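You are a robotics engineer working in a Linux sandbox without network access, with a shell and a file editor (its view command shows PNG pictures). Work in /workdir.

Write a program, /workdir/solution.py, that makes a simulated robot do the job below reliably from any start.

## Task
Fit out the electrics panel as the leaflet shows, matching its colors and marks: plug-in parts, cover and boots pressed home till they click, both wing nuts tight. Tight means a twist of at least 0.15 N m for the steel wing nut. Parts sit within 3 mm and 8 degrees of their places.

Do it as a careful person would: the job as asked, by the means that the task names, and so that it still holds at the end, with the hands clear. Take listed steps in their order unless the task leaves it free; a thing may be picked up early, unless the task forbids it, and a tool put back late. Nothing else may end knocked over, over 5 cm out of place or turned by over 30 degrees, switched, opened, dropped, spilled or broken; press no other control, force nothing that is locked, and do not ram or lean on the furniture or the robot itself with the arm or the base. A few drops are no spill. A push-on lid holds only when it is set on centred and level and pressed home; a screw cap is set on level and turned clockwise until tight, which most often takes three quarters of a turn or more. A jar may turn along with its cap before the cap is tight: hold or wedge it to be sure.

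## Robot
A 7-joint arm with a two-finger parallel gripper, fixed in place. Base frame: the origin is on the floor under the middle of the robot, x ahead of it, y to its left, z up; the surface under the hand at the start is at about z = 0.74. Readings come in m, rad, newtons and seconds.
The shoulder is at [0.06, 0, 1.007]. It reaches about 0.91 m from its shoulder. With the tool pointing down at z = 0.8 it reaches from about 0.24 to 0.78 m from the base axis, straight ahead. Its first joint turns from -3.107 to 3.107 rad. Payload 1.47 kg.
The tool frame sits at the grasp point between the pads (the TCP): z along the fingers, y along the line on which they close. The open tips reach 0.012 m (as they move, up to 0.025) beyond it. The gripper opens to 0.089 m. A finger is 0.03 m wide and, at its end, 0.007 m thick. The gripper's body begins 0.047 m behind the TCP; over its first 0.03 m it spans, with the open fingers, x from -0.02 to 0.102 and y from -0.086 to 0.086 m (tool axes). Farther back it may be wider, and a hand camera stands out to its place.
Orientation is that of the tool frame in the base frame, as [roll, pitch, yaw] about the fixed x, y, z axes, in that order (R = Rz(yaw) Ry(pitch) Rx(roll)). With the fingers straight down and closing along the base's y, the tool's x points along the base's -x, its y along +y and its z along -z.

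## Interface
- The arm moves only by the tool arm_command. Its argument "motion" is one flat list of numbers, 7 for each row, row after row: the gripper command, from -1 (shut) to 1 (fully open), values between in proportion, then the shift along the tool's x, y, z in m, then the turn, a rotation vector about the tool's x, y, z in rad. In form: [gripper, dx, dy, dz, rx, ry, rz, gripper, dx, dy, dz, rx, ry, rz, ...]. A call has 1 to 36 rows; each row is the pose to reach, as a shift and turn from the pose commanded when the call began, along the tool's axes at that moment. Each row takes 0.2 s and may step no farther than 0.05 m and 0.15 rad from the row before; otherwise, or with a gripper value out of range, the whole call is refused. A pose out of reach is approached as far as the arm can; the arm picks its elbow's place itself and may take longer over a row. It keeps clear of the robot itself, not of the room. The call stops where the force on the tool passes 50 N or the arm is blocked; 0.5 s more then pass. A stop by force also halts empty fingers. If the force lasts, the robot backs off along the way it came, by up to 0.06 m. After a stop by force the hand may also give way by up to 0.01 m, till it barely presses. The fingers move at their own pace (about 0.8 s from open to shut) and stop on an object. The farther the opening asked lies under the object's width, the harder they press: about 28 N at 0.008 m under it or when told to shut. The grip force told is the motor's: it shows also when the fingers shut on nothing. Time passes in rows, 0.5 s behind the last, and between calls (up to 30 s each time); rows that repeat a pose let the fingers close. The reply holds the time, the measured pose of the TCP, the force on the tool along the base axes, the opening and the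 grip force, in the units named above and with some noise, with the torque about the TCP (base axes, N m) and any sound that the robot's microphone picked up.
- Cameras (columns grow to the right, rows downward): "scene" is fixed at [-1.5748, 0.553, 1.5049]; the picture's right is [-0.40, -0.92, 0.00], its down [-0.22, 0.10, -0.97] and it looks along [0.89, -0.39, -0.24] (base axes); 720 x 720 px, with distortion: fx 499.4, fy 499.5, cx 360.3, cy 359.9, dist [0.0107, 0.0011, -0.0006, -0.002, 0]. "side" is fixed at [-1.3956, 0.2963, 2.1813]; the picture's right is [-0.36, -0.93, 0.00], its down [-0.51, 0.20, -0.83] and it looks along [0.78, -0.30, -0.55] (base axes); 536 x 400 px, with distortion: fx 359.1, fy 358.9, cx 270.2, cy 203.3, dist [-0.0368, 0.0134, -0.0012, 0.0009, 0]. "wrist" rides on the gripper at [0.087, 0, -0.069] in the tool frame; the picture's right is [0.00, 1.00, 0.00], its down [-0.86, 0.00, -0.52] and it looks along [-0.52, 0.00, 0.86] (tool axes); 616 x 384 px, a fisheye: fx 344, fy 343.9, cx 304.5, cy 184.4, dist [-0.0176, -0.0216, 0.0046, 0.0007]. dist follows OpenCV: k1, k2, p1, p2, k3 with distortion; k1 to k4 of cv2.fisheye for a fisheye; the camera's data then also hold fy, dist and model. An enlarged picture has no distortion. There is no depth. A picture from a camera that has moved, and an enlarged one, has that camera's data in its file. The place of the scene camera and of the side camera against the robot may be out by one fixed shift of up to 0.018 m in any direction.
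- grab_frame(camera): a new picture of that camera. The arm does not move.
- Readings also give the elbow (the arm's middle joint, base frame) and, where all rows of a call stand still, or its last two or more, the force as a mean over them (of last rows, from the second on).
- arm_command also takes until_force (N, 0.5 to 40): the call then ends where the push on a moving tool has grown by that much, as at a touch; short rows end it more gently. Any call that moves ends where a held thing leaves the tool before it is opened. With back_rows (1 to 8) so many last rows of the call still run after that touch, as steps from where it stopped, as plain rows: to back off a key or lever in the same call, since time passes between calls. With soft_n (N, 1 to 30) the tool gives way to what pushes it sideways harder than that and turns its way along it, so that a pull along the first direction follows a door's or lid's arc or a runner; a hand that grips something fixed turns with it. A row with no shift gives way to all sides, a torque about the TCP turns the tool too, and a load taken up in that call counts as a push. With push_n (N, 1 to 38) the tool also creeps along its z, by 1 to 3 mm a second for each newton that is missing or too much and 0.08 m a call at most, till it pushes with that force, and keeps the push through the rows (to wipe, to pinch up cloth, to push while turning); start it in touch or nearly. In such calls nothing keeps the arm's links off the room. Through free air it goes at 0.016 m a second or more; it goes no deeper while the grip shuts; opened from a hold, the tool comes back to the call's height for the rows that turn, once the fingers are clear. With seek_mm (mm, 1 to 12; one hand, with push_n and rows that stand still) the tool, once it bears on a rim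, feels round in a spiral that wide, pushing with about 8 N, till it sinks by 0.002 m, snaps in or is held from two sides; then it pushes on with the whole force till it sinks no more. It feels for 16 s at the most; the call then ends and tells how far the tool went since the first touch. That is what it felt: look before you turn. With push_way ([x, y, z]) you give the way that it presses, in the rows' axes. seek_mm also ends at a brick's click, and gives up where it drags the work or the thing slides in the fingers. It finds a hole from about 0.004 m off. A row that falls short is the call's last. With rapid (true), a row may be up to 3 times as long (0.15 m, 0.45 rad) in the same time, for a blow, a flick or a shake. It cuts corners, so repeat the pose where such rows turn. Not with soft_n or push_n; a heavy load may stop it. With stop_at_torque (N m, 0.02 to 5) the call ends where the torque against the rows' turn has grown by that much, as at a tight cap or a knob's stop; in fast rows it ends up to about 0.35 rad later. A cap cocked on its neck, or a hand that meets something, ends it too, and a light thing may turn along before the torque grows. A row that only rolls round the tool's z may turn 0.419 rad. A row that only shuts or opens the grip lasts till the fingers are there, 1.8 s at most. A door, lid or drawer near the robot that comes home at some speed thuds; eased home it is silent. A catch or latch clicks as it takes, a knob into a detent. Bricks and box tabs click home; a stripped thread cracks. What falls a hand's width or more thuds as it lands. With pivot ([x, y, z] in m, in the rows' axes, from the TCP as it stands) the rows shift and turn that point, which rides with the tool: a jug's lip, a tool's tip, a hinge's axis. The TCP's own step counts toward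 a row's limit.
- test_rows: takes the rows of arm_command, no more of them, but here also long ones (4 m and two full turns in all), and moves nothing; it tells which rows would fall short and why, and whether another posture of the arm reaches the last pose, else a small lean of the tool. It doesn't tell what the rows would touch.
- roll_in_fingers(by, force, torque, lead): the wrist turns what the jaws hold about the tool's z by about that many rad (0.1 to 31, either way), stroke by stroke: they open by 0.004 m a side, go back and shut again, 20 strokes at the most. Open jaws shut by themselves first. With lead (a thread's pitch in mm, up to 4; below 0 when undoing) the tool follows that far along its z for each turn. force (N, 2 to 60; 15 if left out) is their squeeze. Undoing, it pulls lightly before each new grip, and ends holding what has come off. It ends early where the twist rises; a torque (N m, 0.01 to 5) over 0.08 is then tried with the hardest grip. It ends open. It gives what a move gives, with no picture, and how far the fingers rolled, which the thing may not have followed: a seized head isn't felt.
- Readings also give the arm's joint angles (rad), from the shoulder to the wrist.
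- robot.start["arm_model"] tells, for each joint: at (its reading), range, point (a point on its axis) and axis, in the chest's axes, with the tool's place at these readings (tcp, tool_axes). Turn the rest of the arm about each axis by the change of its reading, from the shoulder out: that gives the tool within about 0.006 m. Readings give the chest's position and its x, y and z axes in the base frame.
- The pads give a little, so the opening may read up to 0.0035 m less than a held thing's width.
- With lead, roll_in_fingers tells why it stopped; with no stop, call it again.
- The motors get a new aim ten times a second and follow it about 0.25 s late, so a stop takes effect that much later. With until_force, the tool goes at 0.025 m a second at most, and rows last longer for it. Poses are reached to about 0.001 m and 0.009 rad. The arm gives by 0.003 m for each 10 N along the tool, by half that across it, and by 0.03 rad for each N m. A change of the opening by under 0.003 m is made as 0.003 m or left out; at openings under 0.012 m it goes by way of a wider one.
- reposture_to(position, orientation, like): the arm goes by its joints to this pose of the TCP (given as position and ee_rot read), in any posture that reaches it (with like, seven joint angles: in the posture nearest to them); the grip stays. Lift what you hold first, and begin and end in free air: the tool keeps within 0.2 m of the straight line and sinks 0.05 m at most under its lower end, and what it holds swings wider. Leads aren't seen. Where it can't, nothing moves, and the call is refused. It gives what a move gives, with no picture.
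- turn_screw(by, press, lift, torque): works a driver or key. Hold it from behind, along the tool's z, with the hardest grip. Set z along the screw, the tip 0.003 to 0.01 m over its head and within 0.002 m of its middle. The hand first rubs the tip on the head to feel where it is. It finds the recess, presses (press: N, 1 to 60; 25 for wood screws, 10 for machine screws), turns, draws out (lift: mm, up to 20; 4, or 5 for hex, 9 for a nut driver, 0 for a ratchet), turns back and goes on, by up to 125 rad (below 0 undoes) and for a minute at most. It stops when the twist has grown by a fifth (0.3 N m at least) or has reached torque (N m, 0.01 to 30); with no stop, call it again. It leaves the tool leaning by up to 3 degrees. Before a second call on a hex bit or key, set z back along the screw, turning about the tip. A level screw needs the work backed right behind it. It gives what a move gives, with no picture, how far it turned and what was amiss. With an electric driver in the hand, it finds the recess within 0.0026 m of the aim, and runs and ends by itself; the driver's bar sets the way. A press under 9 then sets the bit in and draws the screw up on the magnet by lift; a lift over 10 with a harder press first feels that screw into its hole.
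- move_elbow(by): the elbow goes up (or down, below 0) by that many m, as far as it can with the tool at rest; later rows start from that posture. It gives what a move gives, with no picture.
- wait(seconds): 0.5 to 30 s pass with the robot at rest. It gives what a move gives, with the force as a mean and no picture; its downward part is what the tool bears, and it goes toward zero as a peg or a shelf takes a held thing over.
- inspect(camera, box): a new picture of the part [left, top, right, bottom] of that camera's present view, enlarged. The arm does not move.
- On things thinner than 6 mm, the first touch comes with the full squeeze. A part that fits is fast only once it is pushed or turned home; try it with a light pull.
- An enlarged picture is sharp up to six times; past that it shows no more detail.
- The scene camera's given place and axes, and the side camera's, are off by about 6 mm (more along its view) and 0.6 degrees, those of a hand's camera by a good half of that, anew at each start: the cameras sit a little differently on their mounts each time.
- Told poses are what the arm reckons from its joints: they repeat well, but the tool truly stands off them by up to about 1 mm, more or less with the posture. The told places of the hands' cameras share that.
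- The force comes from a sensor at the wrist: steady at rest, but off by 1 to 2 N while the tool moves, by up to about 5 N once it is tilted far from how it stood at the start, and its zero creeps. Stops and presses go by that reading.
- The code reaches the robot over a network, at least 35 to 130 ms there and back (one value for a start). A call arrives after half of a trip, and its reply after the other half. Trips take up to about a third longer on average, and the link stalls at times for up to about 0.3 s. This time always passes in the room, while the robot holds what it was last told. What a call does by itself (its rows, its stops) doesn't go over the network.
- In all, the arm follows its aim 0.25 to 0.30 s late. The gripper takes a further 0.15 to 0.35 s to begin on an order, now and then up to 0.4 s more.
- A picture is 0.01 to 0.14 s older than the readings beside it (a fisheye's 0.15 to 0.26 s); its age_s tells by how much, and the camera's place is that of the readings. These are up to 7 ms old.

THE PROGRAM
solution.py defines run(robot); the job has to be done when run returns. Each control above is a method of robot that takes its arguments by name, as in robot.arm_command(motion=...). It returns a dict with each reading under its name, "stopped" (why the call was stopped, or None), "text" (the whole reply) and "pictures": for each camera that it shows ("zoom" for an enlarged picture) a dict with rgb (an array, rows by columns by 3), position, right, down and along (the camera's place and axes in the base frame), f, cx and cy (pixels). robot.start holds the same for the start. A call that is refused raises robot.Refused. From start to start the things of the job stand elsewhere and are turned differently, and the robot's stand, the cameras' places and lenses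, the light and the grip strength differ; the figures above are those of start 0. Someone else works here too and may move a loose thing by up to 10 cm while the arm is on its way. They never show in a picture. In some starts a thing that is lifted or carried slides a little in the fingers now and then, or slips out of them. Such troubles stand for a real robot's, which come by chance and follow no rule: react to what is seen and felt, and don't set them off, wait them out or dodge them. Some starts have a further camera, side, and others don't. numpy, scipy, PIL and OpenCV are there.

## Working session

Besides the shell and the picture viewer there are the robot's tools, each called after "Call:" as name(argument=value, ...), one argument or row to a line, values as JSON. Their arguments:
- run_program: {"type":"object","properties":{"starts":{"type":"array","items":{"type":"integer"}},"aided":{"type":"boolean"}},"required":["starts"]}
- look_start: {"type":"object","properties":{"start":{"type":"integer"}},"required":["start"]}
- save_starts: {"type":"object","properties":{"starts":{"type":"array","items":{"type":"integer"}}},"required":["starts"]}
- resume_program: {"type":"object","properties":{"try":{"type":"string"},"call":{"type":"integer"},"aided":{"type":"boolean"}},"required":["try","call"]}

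Start 0 reads:
t: 0.0
position: [0.1431, 0.4812, 1.0791]
ee_rot: [3.14, -0.002, 3.135]
ft_force: [0.0, 0.0, 0.0]
torque: [0.0, 0.0, 0.0]
finger_gap: 0.0887
finger_force: 0.1
joint angles: [1.396, 0.031, 0.002, 1.682, 0.002, 1.426, -1.737]
elbow: [0.0711, 0.0609, 1.298]
chest position: [0.0001, 0.0001, 1.0069]
chest axes: [[1.0, 0.0, 0.0], [0.0, 1.0, 0.0], [0.0, 0.0, 1.0]]
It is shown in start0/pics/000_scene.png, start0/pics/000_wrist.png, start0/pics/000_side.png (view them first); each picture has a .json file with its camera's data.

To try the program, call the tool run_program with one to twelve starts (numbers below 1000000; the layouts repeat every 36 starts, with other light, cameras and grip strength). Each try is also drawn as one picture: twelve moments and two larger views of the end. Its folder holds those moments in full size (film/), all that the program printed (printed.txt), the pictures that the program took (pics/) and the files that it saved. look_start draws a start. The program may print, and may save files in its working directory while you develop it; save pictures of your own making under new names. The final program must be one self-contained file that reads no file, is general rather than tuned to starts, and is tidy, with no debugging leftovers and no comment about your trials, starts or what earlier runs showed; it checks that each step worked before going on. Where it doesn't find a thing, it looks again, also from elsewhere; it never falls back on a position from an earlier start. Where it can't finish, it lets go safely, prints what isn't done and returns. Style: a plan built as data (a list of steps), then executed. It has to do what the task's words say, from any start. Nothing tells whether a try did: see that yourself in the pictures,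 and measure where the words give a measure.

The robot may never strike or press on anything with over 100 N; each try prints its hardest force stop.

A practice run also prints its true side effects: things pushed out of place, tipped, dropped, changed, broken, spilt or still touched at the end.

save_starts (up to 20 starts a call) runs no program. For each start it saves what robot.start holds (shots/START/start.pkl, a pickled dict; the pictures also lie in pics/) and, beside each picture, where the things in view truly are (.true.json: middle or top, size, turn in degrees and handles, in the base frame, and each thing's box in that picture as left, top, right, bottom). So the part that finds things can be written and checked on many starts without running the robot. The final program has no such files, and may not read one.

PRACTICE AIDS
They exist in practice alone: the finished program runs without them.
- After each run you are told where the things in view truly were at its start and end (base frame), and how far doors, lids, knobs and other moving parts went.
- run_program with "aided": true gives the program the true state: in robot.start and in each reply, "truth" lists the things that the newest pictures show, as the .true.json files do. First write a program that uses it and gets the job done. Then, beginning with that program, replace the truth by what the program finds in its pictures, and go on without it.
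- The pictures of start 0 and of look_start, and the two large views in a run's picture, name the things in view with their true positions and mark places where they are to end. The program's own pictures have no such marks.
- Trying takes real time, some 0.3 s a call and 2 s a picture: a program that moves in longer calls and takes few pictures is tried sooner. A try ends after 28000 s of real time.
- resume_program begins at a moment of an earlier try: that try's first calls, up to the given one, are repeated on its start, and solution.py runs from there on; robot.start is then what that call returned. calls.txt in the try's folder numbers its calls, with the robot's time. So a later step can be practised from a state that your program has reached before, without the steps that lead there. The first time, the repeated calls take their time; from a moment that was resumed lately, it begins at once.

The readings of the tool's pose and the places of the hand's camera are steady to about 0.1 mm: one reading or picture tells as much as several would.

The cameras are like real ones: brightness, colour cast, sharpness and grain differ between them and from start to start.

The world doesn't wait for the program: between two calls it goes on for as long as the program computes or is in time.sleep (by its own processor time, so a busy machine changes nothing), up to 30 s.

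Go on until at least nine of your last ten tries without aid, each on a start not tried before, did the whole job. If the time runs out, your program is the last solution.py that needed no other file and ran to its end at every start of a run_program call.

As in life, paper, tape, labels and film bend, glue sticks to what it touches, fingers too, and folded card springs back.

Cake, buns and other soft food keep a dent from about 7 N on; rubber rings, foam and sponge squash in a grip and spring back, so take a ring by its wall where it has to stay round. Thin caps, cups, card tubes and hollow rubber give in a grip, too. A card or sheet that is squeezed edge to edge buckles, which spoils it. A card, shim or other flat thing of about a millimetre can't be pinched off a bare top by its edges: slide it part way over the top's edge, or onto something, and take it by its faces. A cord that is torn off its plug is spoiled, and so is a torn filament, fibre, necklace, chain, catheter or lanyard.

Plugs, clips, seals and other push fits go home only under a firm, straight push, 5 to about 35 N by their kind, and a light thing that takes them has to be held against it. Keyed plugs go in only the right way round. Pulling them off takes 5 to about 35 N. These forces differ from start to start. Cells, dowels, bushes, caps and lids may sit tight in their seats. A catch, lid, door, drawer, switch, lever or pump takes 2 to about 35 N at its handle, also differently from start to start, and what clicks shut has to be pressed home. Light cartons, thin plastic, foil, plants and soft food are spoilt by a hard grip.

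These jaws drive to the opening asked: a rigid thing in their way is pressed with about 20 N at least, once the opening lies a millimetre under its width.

```bash
cd /workdir; ls -laR . | head -50; cat start0/pics/*.json; nproc; free -g; python3 -c "import cv2, scipy, numpy; print(cv2.__version__, scipy.__version__, numpy.__version__)"; pip list 2>/dev/null
```

```text
.:
total 16
drwxr-xr-x  4 agent agent 4096 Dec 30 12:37 .
drwxr-xr-x 22 root  root  4096 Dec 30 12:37 ..
drwxr-xr-x  2 agent agent 4096 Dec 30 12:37 pics
drwxr-xr-x  3 agent agent 4096 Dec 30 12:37 start0

./pics:
total 8
drwxr-xr-x 2 agent agent 4096 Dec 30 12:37 .
drwxr-xr-x 4 agent agent 4096 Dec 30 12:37 ..

./start0:
total 12
drwxr-xr-x 3 agent agent 4096 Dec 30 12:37 .
drwxr-xr-x 4 agent agent 4096 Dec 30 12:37 ..
drwxr-xr-x 2 agent agent 4096 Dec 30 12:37 pics

./start0/pics:
total 1276
drwxr-xr-x 2 agent agent   4096 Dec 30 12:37 .
drwxr-xr-x 3 agent agent   4096 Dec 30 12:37 ..
-rw-r--r-- 1 agent agent    277 Jan  1  1970 000_scene.json
-rw-r--r-- 1 agent agent 597801 Jan  1  1970 000_scene.png
-rw-r--r-- 1 agent agent    279 Jan  1  1970 000_side.json
-rw-r--r-- 1 agent agent 326309 Jan  1  1970 000_side.png
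-rw-r--r-- 1 agent agent    272 Jan  1  1970 000_wrist.json
-rw-r--r-- 1 agent agent 357961 Jan  1  1970 000_wrist.png
{"position": [-1.5748, 0.553, 1.5049], "right": [-0.4009, -0.9161, 0.0], "down": [-0.2177, 0.0953, -0.9713], "along": [0.8899, -0.3894, -0.2377], "f": 499.4, "cx": 360.3, "cy": 359.9, "fy": 499.5, "dist": [0.0107, 0.0011, -0.0006, -0.002, 0], "model": "radial", "age_s": 0.114}{"position": [-1.3956, 0.2963, 2.1813], "right": [-0.3583, -0.9336, 0.0], "down": [-0.5138, 0.1972, -0.8349], "along": [0.7795, -0.2991, -0.5504], "f": 359.1, "cx": 270.2, "cy": 203.3, "fy": 358.9, "dist": [-0.0368, 0.0134, -0.0012, 0.0009, 0], "model": "radial", "age_s": 0.125}{"position": [0.0562, 0.4819, 1.1485], "right": [0.0045, 1.0, 0.0003], "down": [0.8562, -0.004, 0.5166], "along": [0.5166, -0.0021, -0.8562], "f": 344.0, "cx": 304.5, "cy": 184.4, "fy": 343.9, "dist": [-0.0176, -0.0216, 0.0046, 0.0007], "model": "fisheye", "age_s": 0.203}2
               total        used        free      shared  buff/cache   available
Mem:               3           0           3           0           0           3
Swap:              0           0           0
4.12.0 1.16.1 2.3.5
```

View /workdir/start0/pics/000_scene.png

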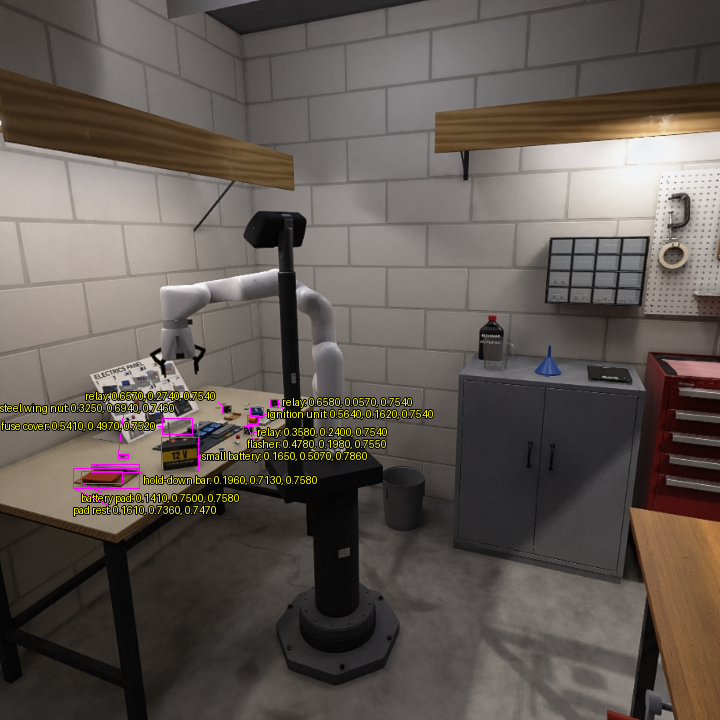

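View /workdir/start0/pics/000_wrist.png

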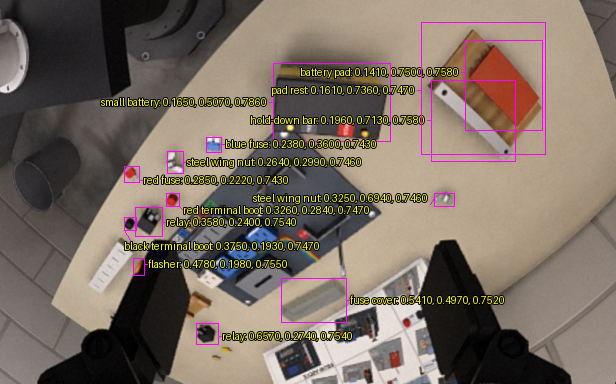

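View /workdir/start0/pics/000_side.png

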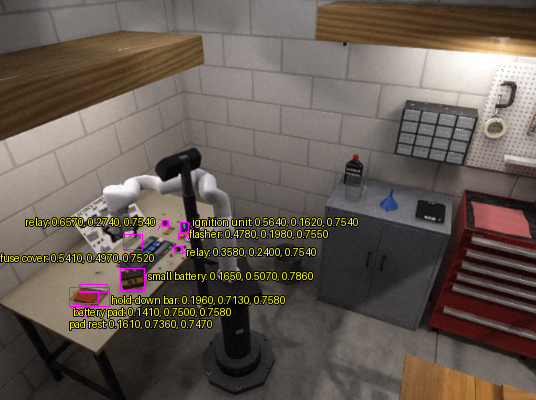

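Call:
save_starts(
  starts=[0,1,2,3,4,5,6,7,8,9,10,11,12,13,14,15,16,17],
)

```text
shots/0: start.pkl, pics/000_scene.true.json, pics/000_wrist.true.json, pics/000_side.true.json
shots/1: start.pkl, pics/000_scene.true.json, pics/000_wrist.true.json, pics/000_side.true.json
shots/2: start.pkl, pics/000_scene.true.json, pics/000_wrist.true.json, pics/000_side.true.json
shots/3: start.pkl, pics/000_scene.true.json, pics/000_wrist.true.json, pics/000_side.true.json
shots/4: start.pkl, pics/000_scene.true.json, pics/000_wrist.true.json, pics/000_side.true.json
shots/5: start.pkl, pics/000_scene.true.json, pics/000_wrist.true.json, pics/000_side.true.json
shots/6: start.pkl, pics/000_scene.true.json, pics/000_wrist.true.json, pics/000_side.true.json
shots/7: start.pkl, pics/000_scene.true.json, pics/000_wrist.true.json, pics/000_side.true.json
shots/8: start.pkl, pics/000_scene.true.json, pics/000_wrist.true.json, pics/000_side.true.json
shots/9: start.pkl, pics/000_scene.true.json, pics/000_wrist.true.json, pics/000_side.true.json
shots/10: start.pkl, pics/000_scene.true.json, pics/000_wrist.true.json, pics/000_side.true.json
shots/11: start.pkl, pics/000_scene.true.json, pics/000_wrist.true.json, pics/000_side.true.json
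shots/12: start.pkl, pics/000_scene.true.json, pics/000_wrist.true.json, pics/000_side.true.json
shots/13: start.pkl, pics/000_scene.true.json, pics/000_wrist.true.json, pics/000_side.true.json
shots/14: start.pkl, pics/000_scene.true.json, pics/000_wrist.true.json, pics/000_side.true.json
shots/15: start.pkl, pics/000_scene.true.json, pics/000_wrist.true.json, pics/000_side.true.json
shots/16: start.pkl, pics/000_scene.true.json, pics/000_wrist.true.json, pics/000_side.true.json
shots/17: start.pkl, pics/000_scene.true.json, pics/000_wrist.true.json, pics/000_side.true.json
```

```bash
cd /workdir; ls -R shots | head -40; cat shots/0/pics/*wrist.true.json
```

```text
shots:
0
1
10
11
12
13
14
15
16
17
2
3
4
5
6
7
8
9

shots/0:
pics
start.pkl

shots/0/pics:
000_scene.json
000_scene.png
000_scene.true.json
000_side.json
000_side.png
000_side.true.json
000_wrist.json
000_wrist.png
000_wrist.true.json

shots/1:
pics
start.pkl

shots/1/pics:
{"time_s": 0.0, "things": [{"name": "battery pad", "centre": [0.141, 0.75, 0.758], "size": [0.057, 0.111, 0.006], "yaw": -34.0, "tilt": 0, "foot_top_z": [0.755, 0.761], "box": [465, 40, 542, 130]}, {"name": "small battery", "centre": [0.165, 0.507, 0.786], "size": [0.058, 0.112, 0.093], "yaw": -5.0, "tilt": 0, "foot_top_z": [0.74, 0.833], "box": [273, 63, 390, 141]}, {"name": "hold-down bar", "centre": [0.196, 0.713, 0.758], "size": [0.018, 0.164, 0.006], "yaw": -34.0, "tilt": 0, "foot_top_z": [0.755, 0.761], "box": [431, 80, 515, 161]}, {"name": "steel wing nut", "centre": [0.325, 0.694, 0.746], "size": [0.034, 0.013, 0.017], "yaw": 76.0, "tilt": 90, "foot_top_z": [0.74, 0.753], "box": [434, 193, 454, 206]}, {"name": "red terminal boot", "centre": [0.326, 0.284, 0.747], "size": [0.016, 0.016, 0.015], "yaw": 114.0, "tilt": 0, "foot_top_z":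 [0.74, 0.755], "box": [166, 193, 179, 206]}, {"name": "steel wing nut", "centre": [0.264, 0.299, 0.746], "size": [0.034, 0.013, 0.017], "yaw": -164.0, "tilt": 90, "foot_top_z": [0.74, 0.753], "box": [167, 151, 183, 173]}, {"name": "black terminal boot", "centre": [0.375, 0.193, 0.747], "size": [0.016, 0.016, 0.015], "yaw": 61.0, "tilt": 0, "foot_top_z": [0.74, 0.755], "box": [124, 217, 136, 230]}, {"name": "red fuse", "centre": [0.285, 0.222, 0.743], "size": [0.005, 0.019, 0.019], "yaw": 30.0, "tilt": 90, "foot_top_z": [0.74, 0.745], "box": [124, 166, 139, 182]}, {"name": "blue fuse", "centre": [0.238, 0.36, 0.743], "size": [0.005, 0.019, 0.019], "yaw": 170.0, "tilt": 90, "foot_top_z": [0.74, 0.745], "box": [206, 137, 221, 152]}, {"name": "relay", "centre": [0.657, 0.274, 0.754], "size": [0.028, 0.028, 0.036], "yaw": -154.0, "tilt": 90, "foot_top_z": [0.74, 0.768], "box": [196, 323, 218, 344]}, {"name": "relay", "centre": [0.658, 0.057, 0.754], "size": [0.028, 0.028, 0.036], "yaw": -161.0, "tilt": 90, "foot_top_z": [0.74, 0.768]}, {"name": "relay", "centre": [0.358, 0.24, 0.754], "size": [0.028, 0.028, 0.036], "yaw": 139.0, "tilt": 90, "foot_top_z": [0.74, 0.768], "box": [135, 207, 162, 236]}, {"name": "flasher", "centre": [0.478, 0.198, 0.755], "size": [0.03, 0.03, 0.041], "yaw": -128.0, "tilt": 91, "foot_top_z": [0.74, 0.77], "box": [133, 258, 144, 275]}, {"name": "ignition unit", "centre": [0.564, 0.162, 0.754], "size": [0.078, 0.05, 0.028], "yaw": -4.0, "tilt": 0, "foot_top_z": [0.74, 0.768]}, {"name": "fuse cover", "centre": [0.541, 0.497, 0.752], "size": [0.123, 0.034, 0.024], "yaw": 130.0, "tilt": 0, "foot_top_z": [0.74, 0.763], "box": [281, 278, 346, 322]}, {"name": "pad rest", "centre": [0.161, 0.736, 0.747], "size": [0.1, 0.17, 0.015], "yaw": -34.0, "tilt": 0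, "foot_top_z": [0.74, 0.755], "box": [421, 22, 545, 154]}]}
```

Call:
save_starts(
  starts=[18,19,20,21,22,23,24,25,26,27,28,29,30,31,32,33,34,35],
)

```text
shots/18: start.pkl, pics/000_scene.true.json, pics/000_wrist.true.json, pics/000_side.true.json
shots/19: start.pkl, pics/000_scene.true.json, pics/000_wrist.true.json, pics/000_side.true.json
shots/20: start.pkl, pics/000_scene.true.json, pics/000_wrist.true.json, pics/000_side.true.json
shots/21: start.pkl, pics/000_scene.true.json, pics/000_wrist.true.json, pics/000_side.true.json
shots/22: start.pkl, pics/000_scene.true.json, pics/000_wrist.true.json, pics/000_side.true.json
shots/23: start.pkl, pics/000_scene.true.json, pics/000_wrist.true.json, pics/000_side.true.json
shots/24: start.pkl, pics/000_scene.true.json, pics/000_wrist.true.json, pics/000_side.true.json
shots/25: start.pkl, pics/000_scene.true.json, pics/000_wrist.true.json, pics/000_side.true.json
shots/26: start.pkl, pics/000_scene.true.json, pics/000_wrist.true.json, pics/000_side.true.json
shots/27: start.pkl, pics/000_scene.true.json, pics/000_wrist.true.json, pics/000_side.true.json
shots/28: start.pkl, pics/000_scene.true.json, pics/000_wrist.true.json, pics/000_side.true.json
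shots/29: start.pkl, pics/000_scene.true.json, pics/000_wrist.true.json, pics/000_side.true.json
shots/30: start.pkl, pics/000_scene.true.json, pics/000_wrist.true.json, pics/000_side.true.json
shots/31: start.pkl, pics/000_scene.true.json, pics/000_wrist.true.json, pics/000_side.true.json
shots/32: start.pkl, pics/000_scene.true.json, pics/000_wrist.true.json, pics/000_side.true.json
shots/33: start.pkl, pics/000_scene.true.json, pics/000_wrist.true.json, pics/000_side.true.json
shots/34: start.pkl, pics/000_scene.true.json, pics/000_wrist.true.json, pics/000_side.true.json
shots/35: start.pkl, pics/000_scene.true.json, pics/000_wrist.true.json, pics/000_side.true.json
```

```bash
cd /workdir; python3 -c "
import pickle,json
s=pickle.load(open('shots/0/start.pkl','rb'))
for k,v in s.items():
    if k=='pictures':
        for c,p in v.items(): print(c,{a:(b.shape if a=='rgb' else b) for a,b in p.items()})
    else: print(k,':',v)
for i in range(18):
    s=pickle.load(open(f'shots/{i}/start.pkl','rb'))
    print(i,s['position'],s['ee_rot'],list(s['pictures']), s['pictures']['wrist']['rgb'].shape, s['pictures']['wrist']['f'])
"
python3 -c "
import cv2,numpy as np
ims=[cv2.imread(f'/workdir/shots/{i}/pics/000_wrist.png') for i in range(12)]
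print([i.shape for i in ims])
ims=[cv2.resize(i,(616,384)) for i in ims]
cv2.imwrite('/workdir/m.png',np.vstack([np.hstack(ims[r*3:r*3+3]) for r in range(4)]))
"
```

```text
stopped : None
text : t: 0.0
position: [0.1431, 0.4812, 1.0791]
ee_rot: [3.14, -0.002, 3.135]
ft_force: [0.0, 0.0, 0.0]
torque: [0.0, 0.0, 0.0]
finger_gap: 0.0887
finger_force: 0.1
joint angles: [1.396, 0.031, 0.002, 1.682, 0.002, 1.426, -1.737]
elbow: [0.0711, 0.0609, 1.298]
chest position: [0.0001, 0.0001, 1.0069]
chest axes: [[1.0, 0.0, 0.0], [0.0, 1.0, 0.0], [0.0, 0.0, 1.0]]
t : 0.0
position : [0.1431, 0.4812, 1.0791]
ee_rot : [3.14, -0.002, 3.135]
ft_force : [0.0, 0.0, 0.0]
torque : [0.0, 0.0, 0.0]
finger_gap : 0.0887
finger_force : 0.1
joint angles : [1.396, 0.031, 0.002, 1.682, 0.002, 1.426, -1.737]
elbow : [0.0711, 0.0609, 1.298]
chest position : [0.0001, 0.0001, 1.0069]
chest axes : [[1.0, 0.0, 0.0], [0.0, 1.0, 0.0], [0.0, 0.0, 1.0]]
scene {'position': array([-1.5748,  0.553 ,  1.5049]), 'right': array([-0.4009, -0.9161,  0.    ]), 'down': array([-0.2177,  0.0953, -0.9713]), 'along': array([ 0.8899, -0.3894, -0.2377]), 'f': 499.4, 'cx': 360.3, 'cy': 359.9, 'fy': 499.5, 'dist': array([ 0.0107,  0.0011, -0.0006, -0.002 ,  0.    ]), 'model': 'radial', 'age_s': 0.114, 'rgb': (720, 720, 3)}
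wrist {'position': array([0.0562, 0.4819, 1.1485]), 'right': array([4.5e-03, 1.0e+00, 3.0e-04]), 'down': array([ 0.8562, -0.004 ,  0.5166]), 'along': array([ 0.5166, -0.0021, -0.8562]), 'f': 344.0, 'cx': 304.5, 'cy': 184.4, 'fy': 343.9, 'dist': array([-0.0176, -0.0216,  0.0046,  0.0007]), 'model': 'fisheye', 'age_s': 0.203, 'rgb': (384, 616, 3)}
side {'position': array([-1.3956,  0.2963,  2.1813]), 'right': array([-0.3583, -0.9336,  0.    ]), 'down': array([-0.5138,  0.1972, -0.8349]), 'along': array([ 0.7795, -0.2991, -0.5504]), 'f': 359.1, 'cx': 270.2, 'cy': 203.3, 'fy': 358.9, 'dist': array([-0.0368,  0.0134, -0.0012,  0.0009,  0.    ]), 'model': 'radial', 'age_s': 0.125, 'rgb': (400, 536, 3)}
arm_model : {'at': [1.39679, 0.03194, 0.00244, 1.68215, 0.00175, 1.42628, -1.73608], 'range': [[-3.05433, 3.05433], [-2.02458, 2.05949], [-3.05433, 3.05433], [-0.05236, 3.15905], [-3.05433, 3.05433], [-1.65806, 3.10669], [-3.05433, 3.05433]], 'point': [[0.06, 0.0, 0.0], [0.06, 0.0, 0.0], [0.0616, 0.0092, 0.2929], [0.0706, 0.0609, 0.2912], [0.1303, 0.4058, 0.3189], [0.1303, 0.4058, 0.3189], [0.1432, 0.4809, 0.222]], 'axis': [[0.0, 0.0, 1.0], [-0.9849, 0.1731, 0.0], [0.0055, 0.0315, 0.9995], [-0.9853, 0.1707, 0.0001], [0.169, 0.9752, -0.1429], [-0.9853, 0.171, 0.0018], [-0.0015, 0.0014, -1.0]], 'slides': [False, False, False, False, False, False, False], 'tcp': [0.143, 0.4811, 0.0722], 'tool_axes': [[-1.0, 0.0066, 0.0015], [0.0066, 1.0, 0.0014], [-0.0015, 0.0014, -1.0]]}
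0 [0.1431, 0.4812, 1.0791] [3.14, -0.002, 3.135] ['scene', 'wrist', 'side'] (384, 616, 3) 344.0
1 [0.4457, -0.1241, 1.0371] [-3.142, 0.0, 3.141] ['scene', 'wrist', 'side'] (384, 616, 3) 344.0
2 [0.4127, 0.1782, 1.1193] [-3.14, 0.0, 3.14] ['scene', 'wrist', 'side'] (384, 616, 3) 344.0
3 [0.3284, 0.3503, 1.0708] [-3.14, 0.0, -3.14] ['scene', 'wrist', 'side'] (384, 616, 3) 344.0
4 [0.2329, 0.4373, 1.1249] [-3.141, 0.0, 3.141] ['scene', 'wrist', 'side'] (384, 616, 3) 344.0
5 [0.4192, 0.1971, 1.0462] [-3.141, 0.0, 3.142] ['scene', 'wrist', 'side'] (384, 616, 3) 344.0
6 [0.3722, 0.1227, 1.084] [3.141, 0.002, -3.14] ['scene', 'wrist', 'side'] (384, 616, 3) 344.0
7 [0.4526, 0.0962, 1.0366] [3.141, 0.0, 3.141] ['scene', 'wrist', 'side'] (384, 616, 3) 344.0
8 [0.1561, 0.3449, 1.0454] [-3.141, -0.002, -3.141] ['scene', 'wrist', 'side'] (384, 616, 3) 344.0
9 [0.4485, 0.0249, 1.0588] [3.141, 0.0, -3.14] ['scene', 'wrist', 'side'] (384, 616, 3) 344.0
10 [0.4367, 0.2162, 1.0319] [3.141, 0.0, -3.141] ['scene', 'wrist', 'side'] (384, 616, 3) 344.0
11 [0.1397, 0.3932, 1.0643] [3.142, 0.0, -3.141] ['scene', 'wrist', 'side'] (384, 616, 3) 344.0
12 [0.0339, 0.4594, 1.0385] [3.141, 0.0, -3.14] ['scene', 'wrist', 'side'] (384, 616, 3) 344.0
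13 [0.3597, 0.3748, 1.1081] [-3.142, 0.0, 3.142] ['scene', 'wrist', 'side'] (384, 616, 3) 344.0
14 [0.1442, 0.4076, 1.0562] [3.141, 0.0, -3.141] ['scene', 'wrist', 'side'] (384, 616, 3) 344.0
15 [0.3886, -0.05, 1.1002] [-3.141, -0.002, 3.141] ['scene', 'wrist', 'side'] (384, 616, 3) 344.0
16 [0.3888, 0.307, 1.0476] [-3.142, 0.0, 3.142] ['scene', 'wrist', 'side'] (384, 616, 3) 344.0
17 [0.4514, 0.2019, 1.0821] [-3.14, 0.0, 3.142] ['scene', 'wrist', 'side'] (384, 616, 3) 344.0
[(384, 616, 3), (384, 616, 3), (384, 616, 3), (384, 616, 3), (384, 616, 3), (384, 616, 3), (384, 616, 3), (384, 616, 3), (384, 616, 3), (384, 616, 3), (384, 616, 3), (384, 616, 3)]
```

View /workdir/m.png

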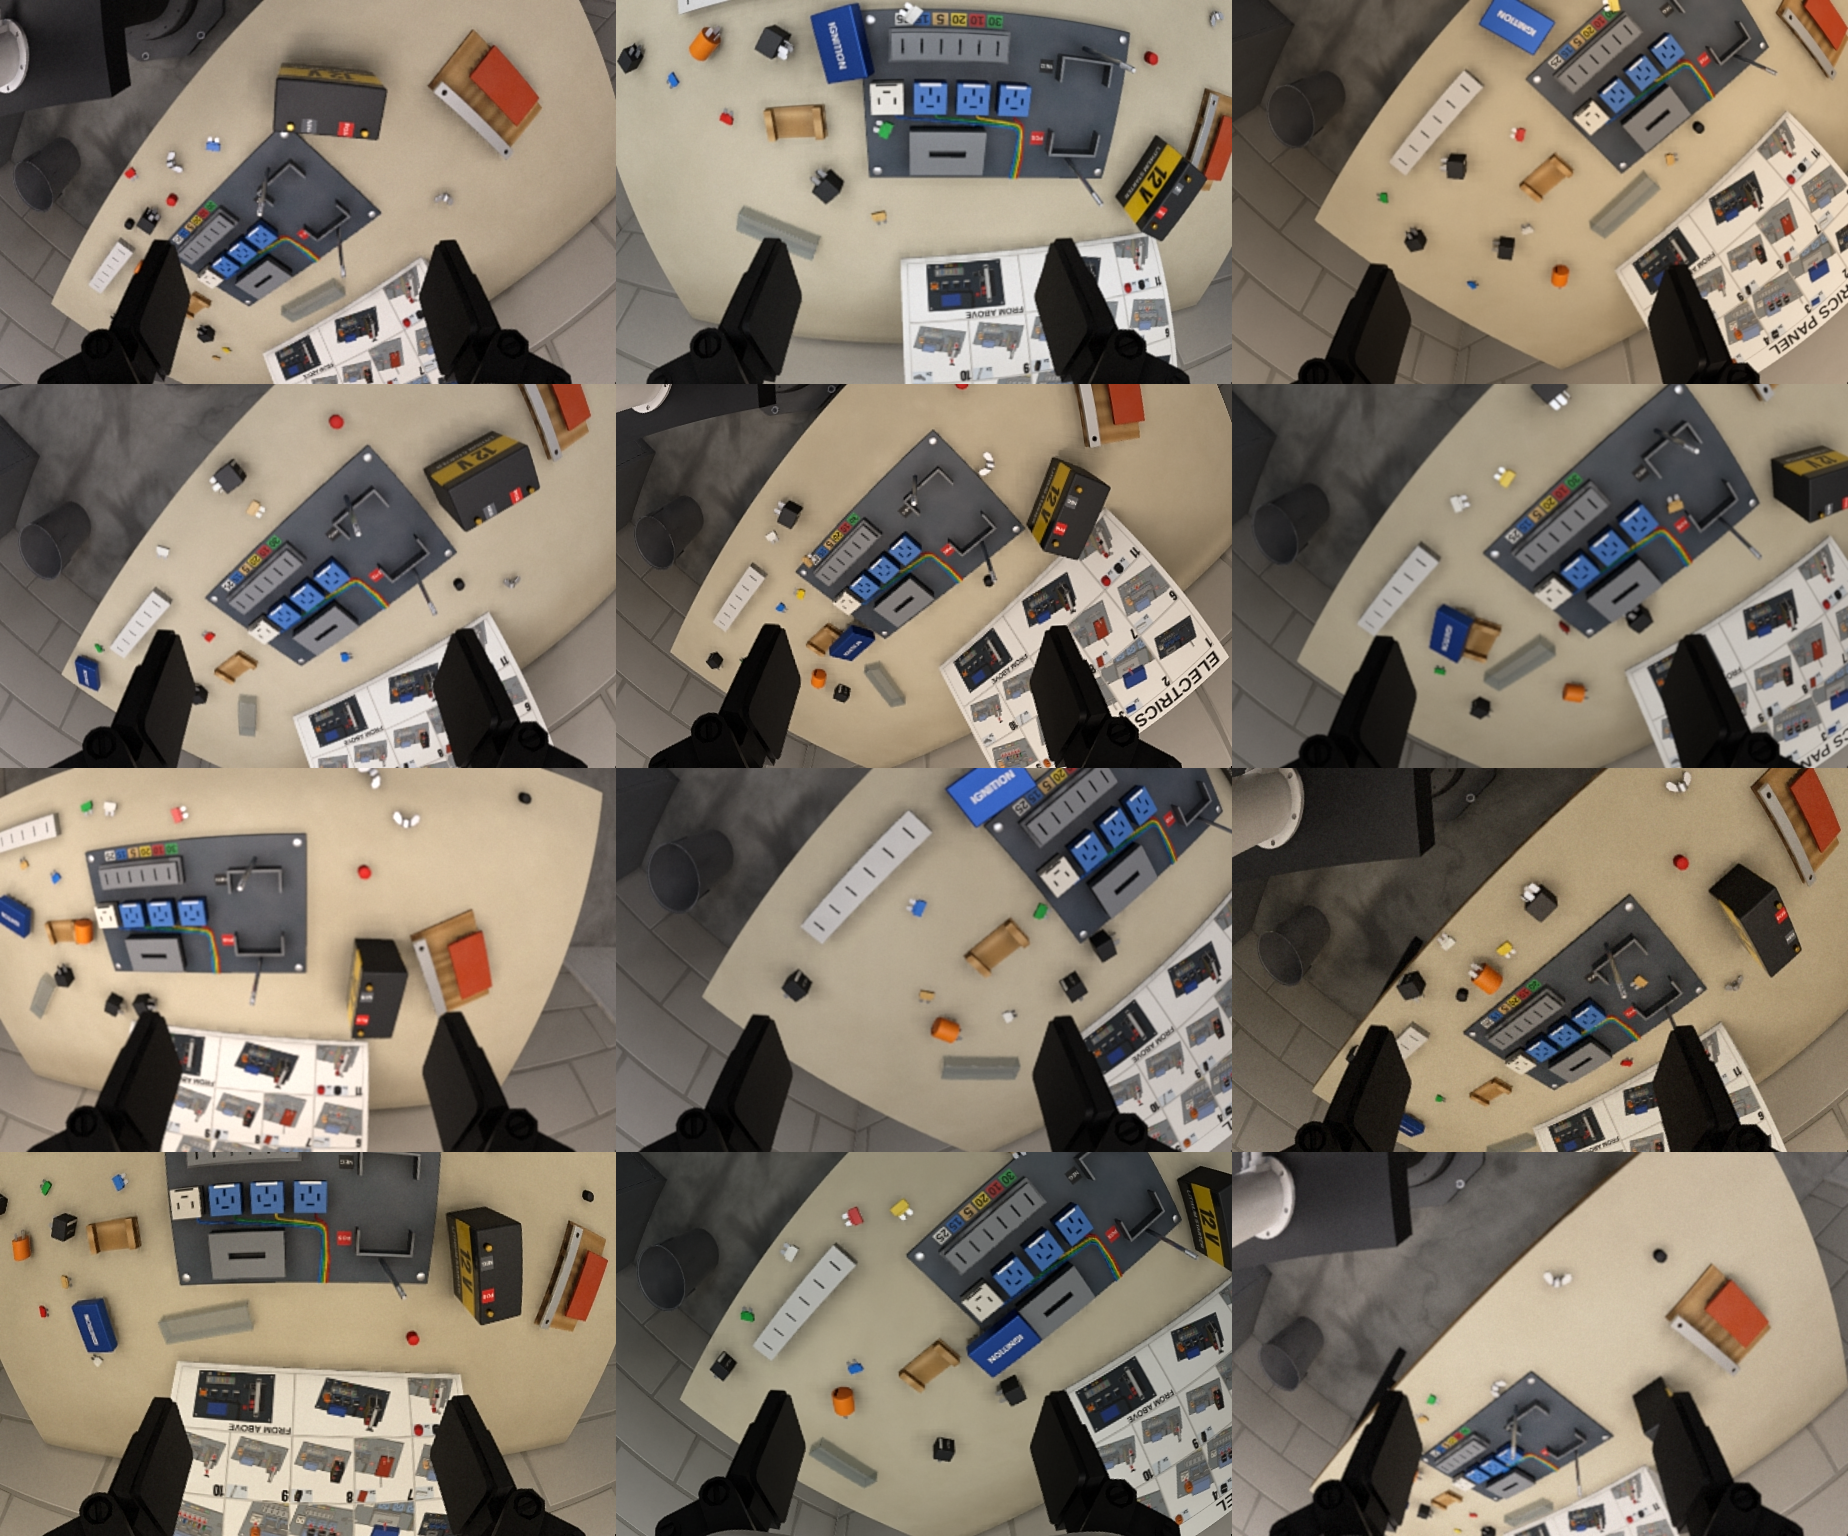

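```bash
cd /workdir; cat > tr.py <<'E'
import json,glob,sys
def truth(i):
    out=[]
    for f in glob.glob(f'/workdir/shots/{i}/pics/*.true.json'):
        for t in json.load(open(f))['things']:
            if not any(o['name']==t['name'] and o['centre']==t['centre'] for o in out): out.append(t)
    return out
if __name__=='__main__':
    for i in map(int,sys.argv[1:]):
        print('start',i)
        for t in truth(i): print('  ',{k:v for k,v in t.items() if k!='box'})
E
python3 - <<'E'
import sys; sys.path.insert(0,'/workdir')
from tr import truth
import collections
d=collections.defaultdict(list)
for i in range(36):
    for t in truth(i): d[t['name']].append(t)
for n,l in d.items():
    print(n,len(l),set(tuple(t['size']) for t in l),collections.Counter((t['tilt'],tuple(t['foot_top_z'])) for t in l).most_common(12), set(k for t in l for k in t))
E
```

```text
battery pad 36 {(0.057, 0.111, 0.006)} [((0, (0.755, 0.761)), 36)] {'foot_top_z', 'tilt', 'yaw', 'box', 'centre', 'size', 'name'}
small battery 36 {(0.058, 0.112, 0.093)} [((0, (0.74, 0.833)), 36)] {'foot_top_z', 'tilt', 'yaw', 'box', 'centre', 'size', 'name'}
hold-down bar 36 {(0.018, 0.164, 0.006)} [((0, (0.755, 0.761)), 36)] {'foot_top_z', 'tilt', 'yaw', 'box', 'centre', 'size', 'name'}
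steel wing nut 72 {(0.034, 0.013, 0.017)} [((90, (0.74, 0.753)), 68), ((90, (0.736, 0.757)), 4)] {'foot_top_z', 'tilt', 'yaw', 'box', 'centre', 'size', 'name'}
red terminal boot 36 {(0.016, 0.016, 0.015)} [((0, (0.74, 0.755)), 36)] {'foot_top_z', 'tilt', 'yaw', 'box', 'centre', 'size', 'name'}
black terminal boot 36 {(0.016, 0.016, 0.015)} [((0, (0.74, 0.755)), 36)] {'foot_top_z', 'tilt', 'yaw', 'box', 'centre', 'size', 'name'}
red fuse 31 {(0.005, 0.019, 0.019)} [((90, (0.74, 0.745)), 22), ((90, (0.746, 0.751)), 7), ((180, (0.74, 0.759)), 1), ((90, (0.74, 0.754)), 1)] {'foot_top_z', 'tilt', 'yaw', 'box', 'centre', 'size', 'name'}
blue fuse 30 {(0.005, 0.019, 0.019)} [((90, (0.74, 0.745)), 25), ((90, (0.746, 0.751)), 4), ((89, (0.74, 0.754)), 1)] {'foot_top_z', 'tilt', 'yaw', 'box', 'centre', 'size', 'name'}
relay 107 {(0.028, 0.028, 0.036)} [((90, (0.74, 0.768)), 104), ((92, (0.74, 0.769)), 3)] {'foot_top_z', 'tilt', 'yaw', 'box', 'centre', 'size', 'name'}
flasher 15 {(0.03, 0.03, 0.041)} [((91, (0.74, 0.77)), 15)] {'foot_top_z', 'tilt', 'yaw', 'box', 'centre', 'size', 'name'}
ignition unit 9 {(0.078, 0.05, 0.028)} [((0, (0.74, 0.768)), 8), ((21, (0.733, 0.777)), 1)] {'foot_top_z', 'tilt', 'yaw', 'box', 'centre', 'size', 'name'}
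fuse cover 5 {(0.123, 0.034, 0.024)} [((0, (0.74, 0.763)), 5)] {'foot_top_z', 'tilt', 'yaw', 'box', 'centre', 'size', 'name'}
pad rest 4 {(0.1, 0.17, 0.015)} [((0, (0.74, 0.755)), 4)] {'foot_top_z', 'tilt', 'yaw', 'box', 'centre', 'size', 'name'}
beige fuse 33 {(0.005, 0.019, 0.019)} [((90, (0.74, 0.745)), 20), ((90, (0.746, 0.751)), 12), ((106, (0.74, 0.75)), 1)] {'foot_top_z', 'tilt', 'yaw', 'box', 'centre', 'size', 'name'}
yellow fuse 27 {(0.005, 0.019, 0.019)} [((90, (0.74, 0.745)), 24), ((90, (0.746, 0.751)), 2), ((90, (0.74, 0.754)), 1)] {'foot_top_z', 'tilt', 'yaw', 'box', 'centre', 'size', 'name'}
white fuse 30 {(0.005, 0.019, 0.019)} [((90, (0.74, 0.745)), 24), ((90, (0.746, 0.751)), 5), ((85, (0.739, 0.755)), 1)] {'foot_top_z', 'tilt', 'yaw', 'box', 'centre', 'size', 'name'}
green fuse 29 {(0.005, 0.019, 0.019)} [((90, (0.74, 0.745)), 26), ((90, (0.746, 0.751)), 3)] {'foot_top_z', 'tilt', 'yaw', 'box', 'centre', 'size', 'name'}
```

Call:
look_start(
  start=1,
)

```text
t: 0.0
position: [0.4457, -0.1241, 1.0371]
ee_rot: [-3.142, 0.0, 3.141]
ft_force: [0.0, 0.0, 0.0]
torque: [0.0, 0.0, 0.0]
finger_gap: 0.0888
finger_force: 0.1
joint angles: [-0.766, -0.274, 0.401, 2.098, 0.11, 1.297, 2.733]
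elbow: [0.0511, 0.037, 1.3021]
chest position: [0.0001, -0.0, 1.007]
chest axes: [[1.0, 0.0004, 0.0], [-0.0004, 1.0, 0.0], [0.0, 0.0, 1.0]]
pictures: runs/003_start1/pics/000_scene.png, runs/003_start1/pics/000_wrist.png, runs/003_start1/pics/000_side.png
```

```bash
cd /workdir
cat > lib0.py <<'E'
import numpy as np, cv2, pickle, json
from scipy.spatial.transform import Rotation as Rot
def down(yaw):
    """tool pointing down; camera looks toward heading yaw"""
    return Rot.from_euler('z',yaw).as_matrix()@np.diag([-1.,1,-1])
def Ry(a): return Rot.from_euler('y',a).as_matrix()
class Arm:
    def __init__(s,robot):
        s.r=robot; s.take(robot.start); s.g=1.0; s.n=0
    def take(s,o):
        s.o=o; s.p=np.array(o['position']); s.R=Rot.from_euler('xyz',o['ee_rot']).as_matrix(); return o
    def go(s,p=None,R=None,g=None,step=0.04,turn=0.12,hold=0,**kw):
        p=s.p if p is None else np.array(p,float); R=s.R if R is None else R
        if g is not None: s.g=g
        while True:
            d=s.R.T@(p-s.p); w=Rot.from_matrix(s.R.T@R).as_rotvec()
            n=max(1,int(np.ceil(max(np.linalg.norm(d)/step,np.linalg.norm(w)/turn))))
            m=min(n,34)
            rows=[[s.g,*(d*i/n),*(w*i/n)] for i in range(1,m+1)]
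            if m==n: rows+=[rows[-1]]*hold
            o=s.take(s.r.arm_command(motion=[float(x) for r in rows for x in r],**kw))
            if m==n or o['stopped']: return o
    def save(s,o,name,cam='wrist'):
        P=o['pictures'][cam]; pickle.dump(dict(P,truth=o.get('truth'),tcp=s.p,R=s.R),open(name+'.pkl','wb'))
        cv2.imwrite(name+'.png',np.asarray(P['rgb'])[:,:,::-1])
E
cat lib0.py > solution.py; cat >> solution.py <<'E'
def run(robot):
    a=Arm(robot)
    print(robot.start.get('truth'))
    o=a.go([0.58,-0.02,1.10],down(0)@Ry(-0.25))
    print(o['text'], list(o['pictures']))
    o=robot.grab_frame(camera='wrist'); print(o['text']); a.save(o,'w0')
    o=a.go([0.58,-0.02,1.10],down(0)@Ry(0.25))
    o=robot.grab_frame(camera='wrist'); a.save(o,'w1')
    o=robot.inspect(camera='wrist',box=[200,60,500,260]); print(o['text']); a.save(o,'z1','zoom')
    print({k:(v if k!='rgb' else v.shape) for k,v in o['pictures']['zoom'].items()})
E
```

```text
(no output)
```

Call:
run_program(
  starts=[1],
  aided=true,
)

```text
start 1: the program ran to its end; ended at 6 s after 5 calls; force stops 0; side effects: none; picture: runs/004_start1/film.png
truly, at the start (base frame, m): battery pad middle [0.507, 0.358, 0.758], turned -92.0 degrees; small battery middle [0.563, 0.208, 0.786], turned -113.0 degrees; hold-down bar middle [0.504, 0.292, 0.758], turned -92.0 degrees; steel wing nut middle [0.309, 0.287, 0.746], turned 128.0 degrees; red terminal boot middle [0.396, 0.163, 0.747], turned 134.0 degrees; steel wing nut middle [0.299, 0.011, 0.746], turned 117.0 degrees; black terminal boot middle [0.33, 0.398, 0.747], turned -21.0 degrees; beige fuse middle [0.634, -0.175, 0.743], turned 16.0 degrees; red fuse middle [0.481, -0.365, 0.743], turned 152.0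 degrees; blue fuse middle [0.423, -0.449, 0.743], turned -61.0 degrees; yellow fuse middle [0.29, -0.052, 0.743], turned 4.0 degrees; white fuse middle [0.374, -0.133, 0.749], turned -142.0 degrees; green fuse middle [0.504, -0.165, 0.749], turned -115.0 degrees; relay middle [0.398, -0.276, 0.754], turned 54.0 degrees; relay middle [0.573, -0.24, 0.754], turned -140.0 degrees; relay middle [0.371, -0.514, 0.754], turned 125.0 degrees
truly, at the end (base frame, m): battery pad middle [0.507, 0.358, 0.758], turned -92.0 degrees; small battery middle [0.563, 0.208, 0.786], turned -113.0 degrees; hold-down bar middle [0.504, 0.292, 0.758], turned -92.0 degrees; steel wing nut middle [0.309, 0.287, 0.746], turned 128.0 degrees; red terminal boot middle [0.396, 0.163, 0.747], turned 134.0 degrees; steel wing nut middle [0.299, 0.011, 0.746], turned 117.0 degrees; black terminal boot middle [0.33, 0.398, 0.747], turned -21.0 degrees; beige fuse middle [0.634, -0.175, 0.743], turned 16.0 degrees; red fuse middle [0.481, -0.365, 0.743], turned 152.0 degrees; blue fuse middle [0.423, -0.449, 0.743], turned -61.0 degrees; yellow fuse middle [0.29, -0.052, 0.743], turned 4.0 degrees; white fuse middle [0.374, -0.133, 0.749], turned -142.0 degrees; green fuse middle [0.504, -0.165, 0.749], turned -115.0 degrees; relay middle [0.398, -0.276, 0.754], turned 54.0 degrees; relay middle [0.573, -0.24, 0.754], turned -140.0 degrees; relay middle [0.371, -0.514, 0.754], turned 125.0 degrees
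.0, 'tilt': 90, 'foot_top_z': [0.74, 0.753]}, {'name': 'red terminal boot', 'centre': [0.396, 0.163, 0.747], 'size': [0.016, 0.016, 0.015], 'yaw': 134.0, 'tilt': 0, 'foot_top_z': [0.74, 0.755]}, {'name': 'steel wing nut', 'centre': [0.299, 0.011, 0.746], 'size': [0.034, 0.013, 0.017], 'yaw': 117.0, 'tilt': 90, 'foot_top_z': [0.74, 0.753]}, {'name': 'black terminal boot', 'centre': [0.33, 0.398, 0.747], 'size': [0.016, 0.016, 0.015], 'yaw': -21.0, 'tilt': 0, 'foot_top_z': [0.74, 0.755]}, {'name': 'beige fuse', 'centre': [0.634, -0.175, 0.743], 'size': [0.005, 0.019, 0.019], 'yaw': 16.0, 'tilt': 90, 'foot_top_z': [0.74, 0.745]}, {'name': 'red fuse', 'centre': [0.481, -0.365, 0.743], 'size': [0.005, 0.019, 0.019], 'yaw': 152.0, 'tilt': 90, 'foot_top_z': [0.74, 0.745]}, {'name': 'blue fuse', 'centre': [0.423, -0.449, 0.743], 'size': [0.005, 0.019, 0.019], 'yaw': -61.0, 'tilt': 90, 'foot_top_z': [0.74, 0.745]}, {'name': 'yellow fuse', 'centre': [0.29, -0.052, 0.743], 'size': [0.005, 0.019, 0.019], 'yaw': 4.0, 'tilt': 90, 'foot_top_z': [0.74, 0.745]}, {'name': 'white fuse', 'centre': [0.374, -0.133, 0.749], 'size': [0.005, 0.019, 0.019], 'yaw': -142.0, 'tilt': 90, 'foot_top_z': [0.746, 0.751]}, {'name': 'green fuse', 'centre': [0.504, -0.165, 0.749], 'size': [0.005, 0.019, 0.019], 'yaw': -115.0, 'tilt': 90, 'foot_top_z': [0.746, 0.751]}, {'name': 'relay', 'centre': [0.398, -0.276, 0.754], 'size': [0.028, 0.028, 0.036], 'yaw': 54.0, 'tilt': 90, 'foot_top_z': [0.74, 0.768]}, {'name': 'relay', 'centre': [0.573, -0.24, 0.754], 'size': [0.028, 0.028, 0.036], 'yaw': -140.0, 'tilt': 90, 'foot_top_z': [0.74, 0.768]}, {'name': 'relay', 'centre': [0.371, -0.514, 0.754], 'size': [0.028, 0.028, 0.036], 'yaw': 125.0, 'tilt': 90, 'foot_top_z': [0.74, 0.768]}]
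t: 1.9
position: [0.5801, -0.0201, 1.1008]
ee_rot: [-3.14, 0.252, 3.14]
ft_force: [0.2, 0.0, 0.1]
torque: [0.01, 0.03, -0.01]
finger_gap: 0.0888
finger_force: 0.0
joint angles: [-0.654, -0.072, 0.588, 1.801, 0.059, 1.15, 3.063]
elbow: [0.0959, 0.0089, 1.3019]
joints allow a turn about the tool's z of: [0.0, -6.109]
chest position: [0.0001, -0.0, 1.007]
chest axes: [[1.0, 0.0, 0.0], [0.0, 1.0, 0.0], [0.0, 0.0, 1.0]] []
taken
1.76 times; it has an f, cx and cy of its own
{'position': array([ 0.5133, -0.0202,  1.1883]), 'right': array([0.0023, 1.    , 0.0046]), 'down': array([ 0.9577, -0.0034,  0.2877]), 'along': array([ 0.2877,  0.0039, -0.9577]), 'f': 606.6, 'cx': 200.3, 'cy': 362.7, 'age_s': 0.246, 'rgb': (616, 616, 3)}
```

```bash
cd /workdir; ls -R runs/004_start1 | head -40; cat runs/004_start1/calls.txt
```

```text
runs/004_start1:
calls.txt
film
film.png
pics
printed.txt
solution.py
w0.pkl
w0.png
w1.pkl
w1.png
z1.pkl
z1.png

runs/004_start1/film:
00_0s.png
01_0s.png
02_0s.png
03_6s.png
04_6s.png
05_6s.png
06_6s.png
07_6s.png
08_6s.png
09_6s.png
10_6s.png
11_6s.png

runs/004_start1/pics:
000_scene.json
000_scene.png
000_side.json
000_side.png
000_wrist.json
000_wrist.png
002_wrist.json
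002_wrist.png
005_wrist.json
005_wrist.png
006_zoom.json
1 1.9 s arm_command
2 2.0 s grab_frame
3 5.5 s arm_command
4 5.7 s grab_frame
5 5.8 s inspect
```

View /workdir/runs/004_start1/w1.png

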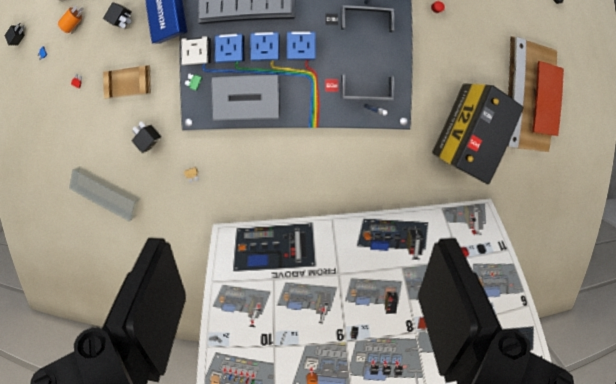

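```bash
cd /workdir; cat lib0.py > solution.py; cat >> solution.py <<'E'
def run(robot):
    a=Arm(robot)
    o=a.go([0.60,0.0,1.16],down(0)@Ry(-0.3),g=1)
    o=robot.grab_frame(camera='wrist'); a.save(o,'w0')
    k=0
    for y in (40,130,220):
      for x in (160,250,340,430):
        o=robot.inspect(camera='wrist',box=[x,y,x+105,y+105]); a.save(o,'z%d'%k,'zoom'); k+=1
    print(o['text'])
E
```

```text
(no output)
```

Call:
run_program(
  starts=[1],
)

```text
start 1: the program ran to its end; ended at 4 s after 14 calls; force stops 0; side effects: none; picture: runs/005_start1/film.png
truly, at the start (base frame, m): battery pad middle [0.507, 0.358, 0.758], turned -92.0 degrees; small battery middle [0.563, 0.208, 0.786], turned -113.0 degrees; hold-down bar middle [0.504, 0.292, 0.758], turned -92.0 degrees; steel wing nut middle [0.309, 0.287, 0.746], turned 128.0 degrees; red terminal boot middle [0.396, 0.163, 0.747], turned 134.0 degrees; steel wing nut middle [0.299, 0.011, 0.746], turned 117.0 degrees; black terminal boot middle [0.33, 0.398, 0.747], turned -21.0 degrees; beige fuse middle [0.634, -0.175, 0.743], turned 16.0 degrees; red fuse middle [0.481, -0.365, 0.743], turned 152.0 degrees; blue fuse middle [0.423, -0.449, 0.743], turned -61.0 degrees; yellow fuse middle [0.29, -0.052, 0.743], turned 4.0 degrees; white fuse middle [0.374, -0.133, 0.749], turned -142.0 degrees; green fuse middle [0.504, -0.165, 0.749], turned -115.0 degrees; relay middle [0.398, -0.276, 0.754], turned 54.0 degrees; relay middle [0.573, -0.24, 0.754], turned -140.0 degrees; relay middle [0.371, -0.514, 0.754], turned 125.0 degrees
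truly, at the end (base frame, m): battery pad middle [0.507, 0.358, 0.758], turned -92.0 degrees; small battery middle [0.563, 0.208, 0.786], turned -113.0 degrees; hold-down bar middle [0.504, 0.292, 0.758], turned -92.0 degrees; steel wing nut middle [0.309, 0.287, 0.746], turned 128.0 degrees; red terminal boot middle [0.396, 0.163, 0.747], turned 134.0 degrees; steel wing nut middle [0.299, 0.011, 0.746], turned 117.0 degrees; black terminal boot middle [0.33, 0.398, 0.747], turned -21.0 degrees; beige fuse middle [0.634, -0.175, 0.743], turned 16.0 degrees; red fuse middle [0.481, -0.365, 0.743], turned 152.0 degrees; blue fuse middle [0.423, -0.449, 0.743], turned -61.0 degrees; white fuse middle [0.374, -0.133, 0.749], turned -142.0 degrees; green fuse middle [0.504, -0.165, 0.749], turned -115.0 degrees; relay middle [0.398, -0.276, 0.754], turned 54.0 degrees; relay middle [0.573, -0.24, 0.754], turned -140.0 degrees; relay middle [0.371, -0.514, 0.754], turned 125.0 degrees; flasher middle [0.38, -0.37, 0.755], turned -50.0 degrees
3.62 times; it has an f, cx and cy of its own
```

```bash
cd /workdir; cat > mont.py <<'E'
import sys,cv2,numpy as np
# mont.py out cols scale[r] files...
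out=sys.argv[1]; cols=int(sys.argv[2]); sc=sys.argv[3]; rot=sc.endswith('r'); sc=float(sc.rstrip('r'))
ims=[]
for f in sys.argv[4:]:
    i=cv2.imread(f)
    if rot: i=i[::-1,::-1].copy()
    i=cv2.resize(i,None,fx=sc,fy=sc,interpolation=cv2.INTER_AREA if sc<1 else cv2.INTER_CUBIC)
    cv2.putText(i,f.split('/')[-1][:-4],(3,12),0,0.42,(255,0,255),1); ims.append(i)
H=max(i.shape[0] for i in ims); W=max(i.shape[1] for i in ims)
rows=-(-len(ims)//cols); M=np.zeros((rows*H,cols*W,3),np.uint8)
for k,i in enumerate(ims): M[k//cols*H:k//cols*H+i.shape[0],k%cols*W:k%cols*W+i.shape[1]]=i
cv2.imwrite(out,M)
E
cd runs/005_start1; python3 ../../mont.py ../../m.png 1 2r w0.png
```

```text
(no output)
```

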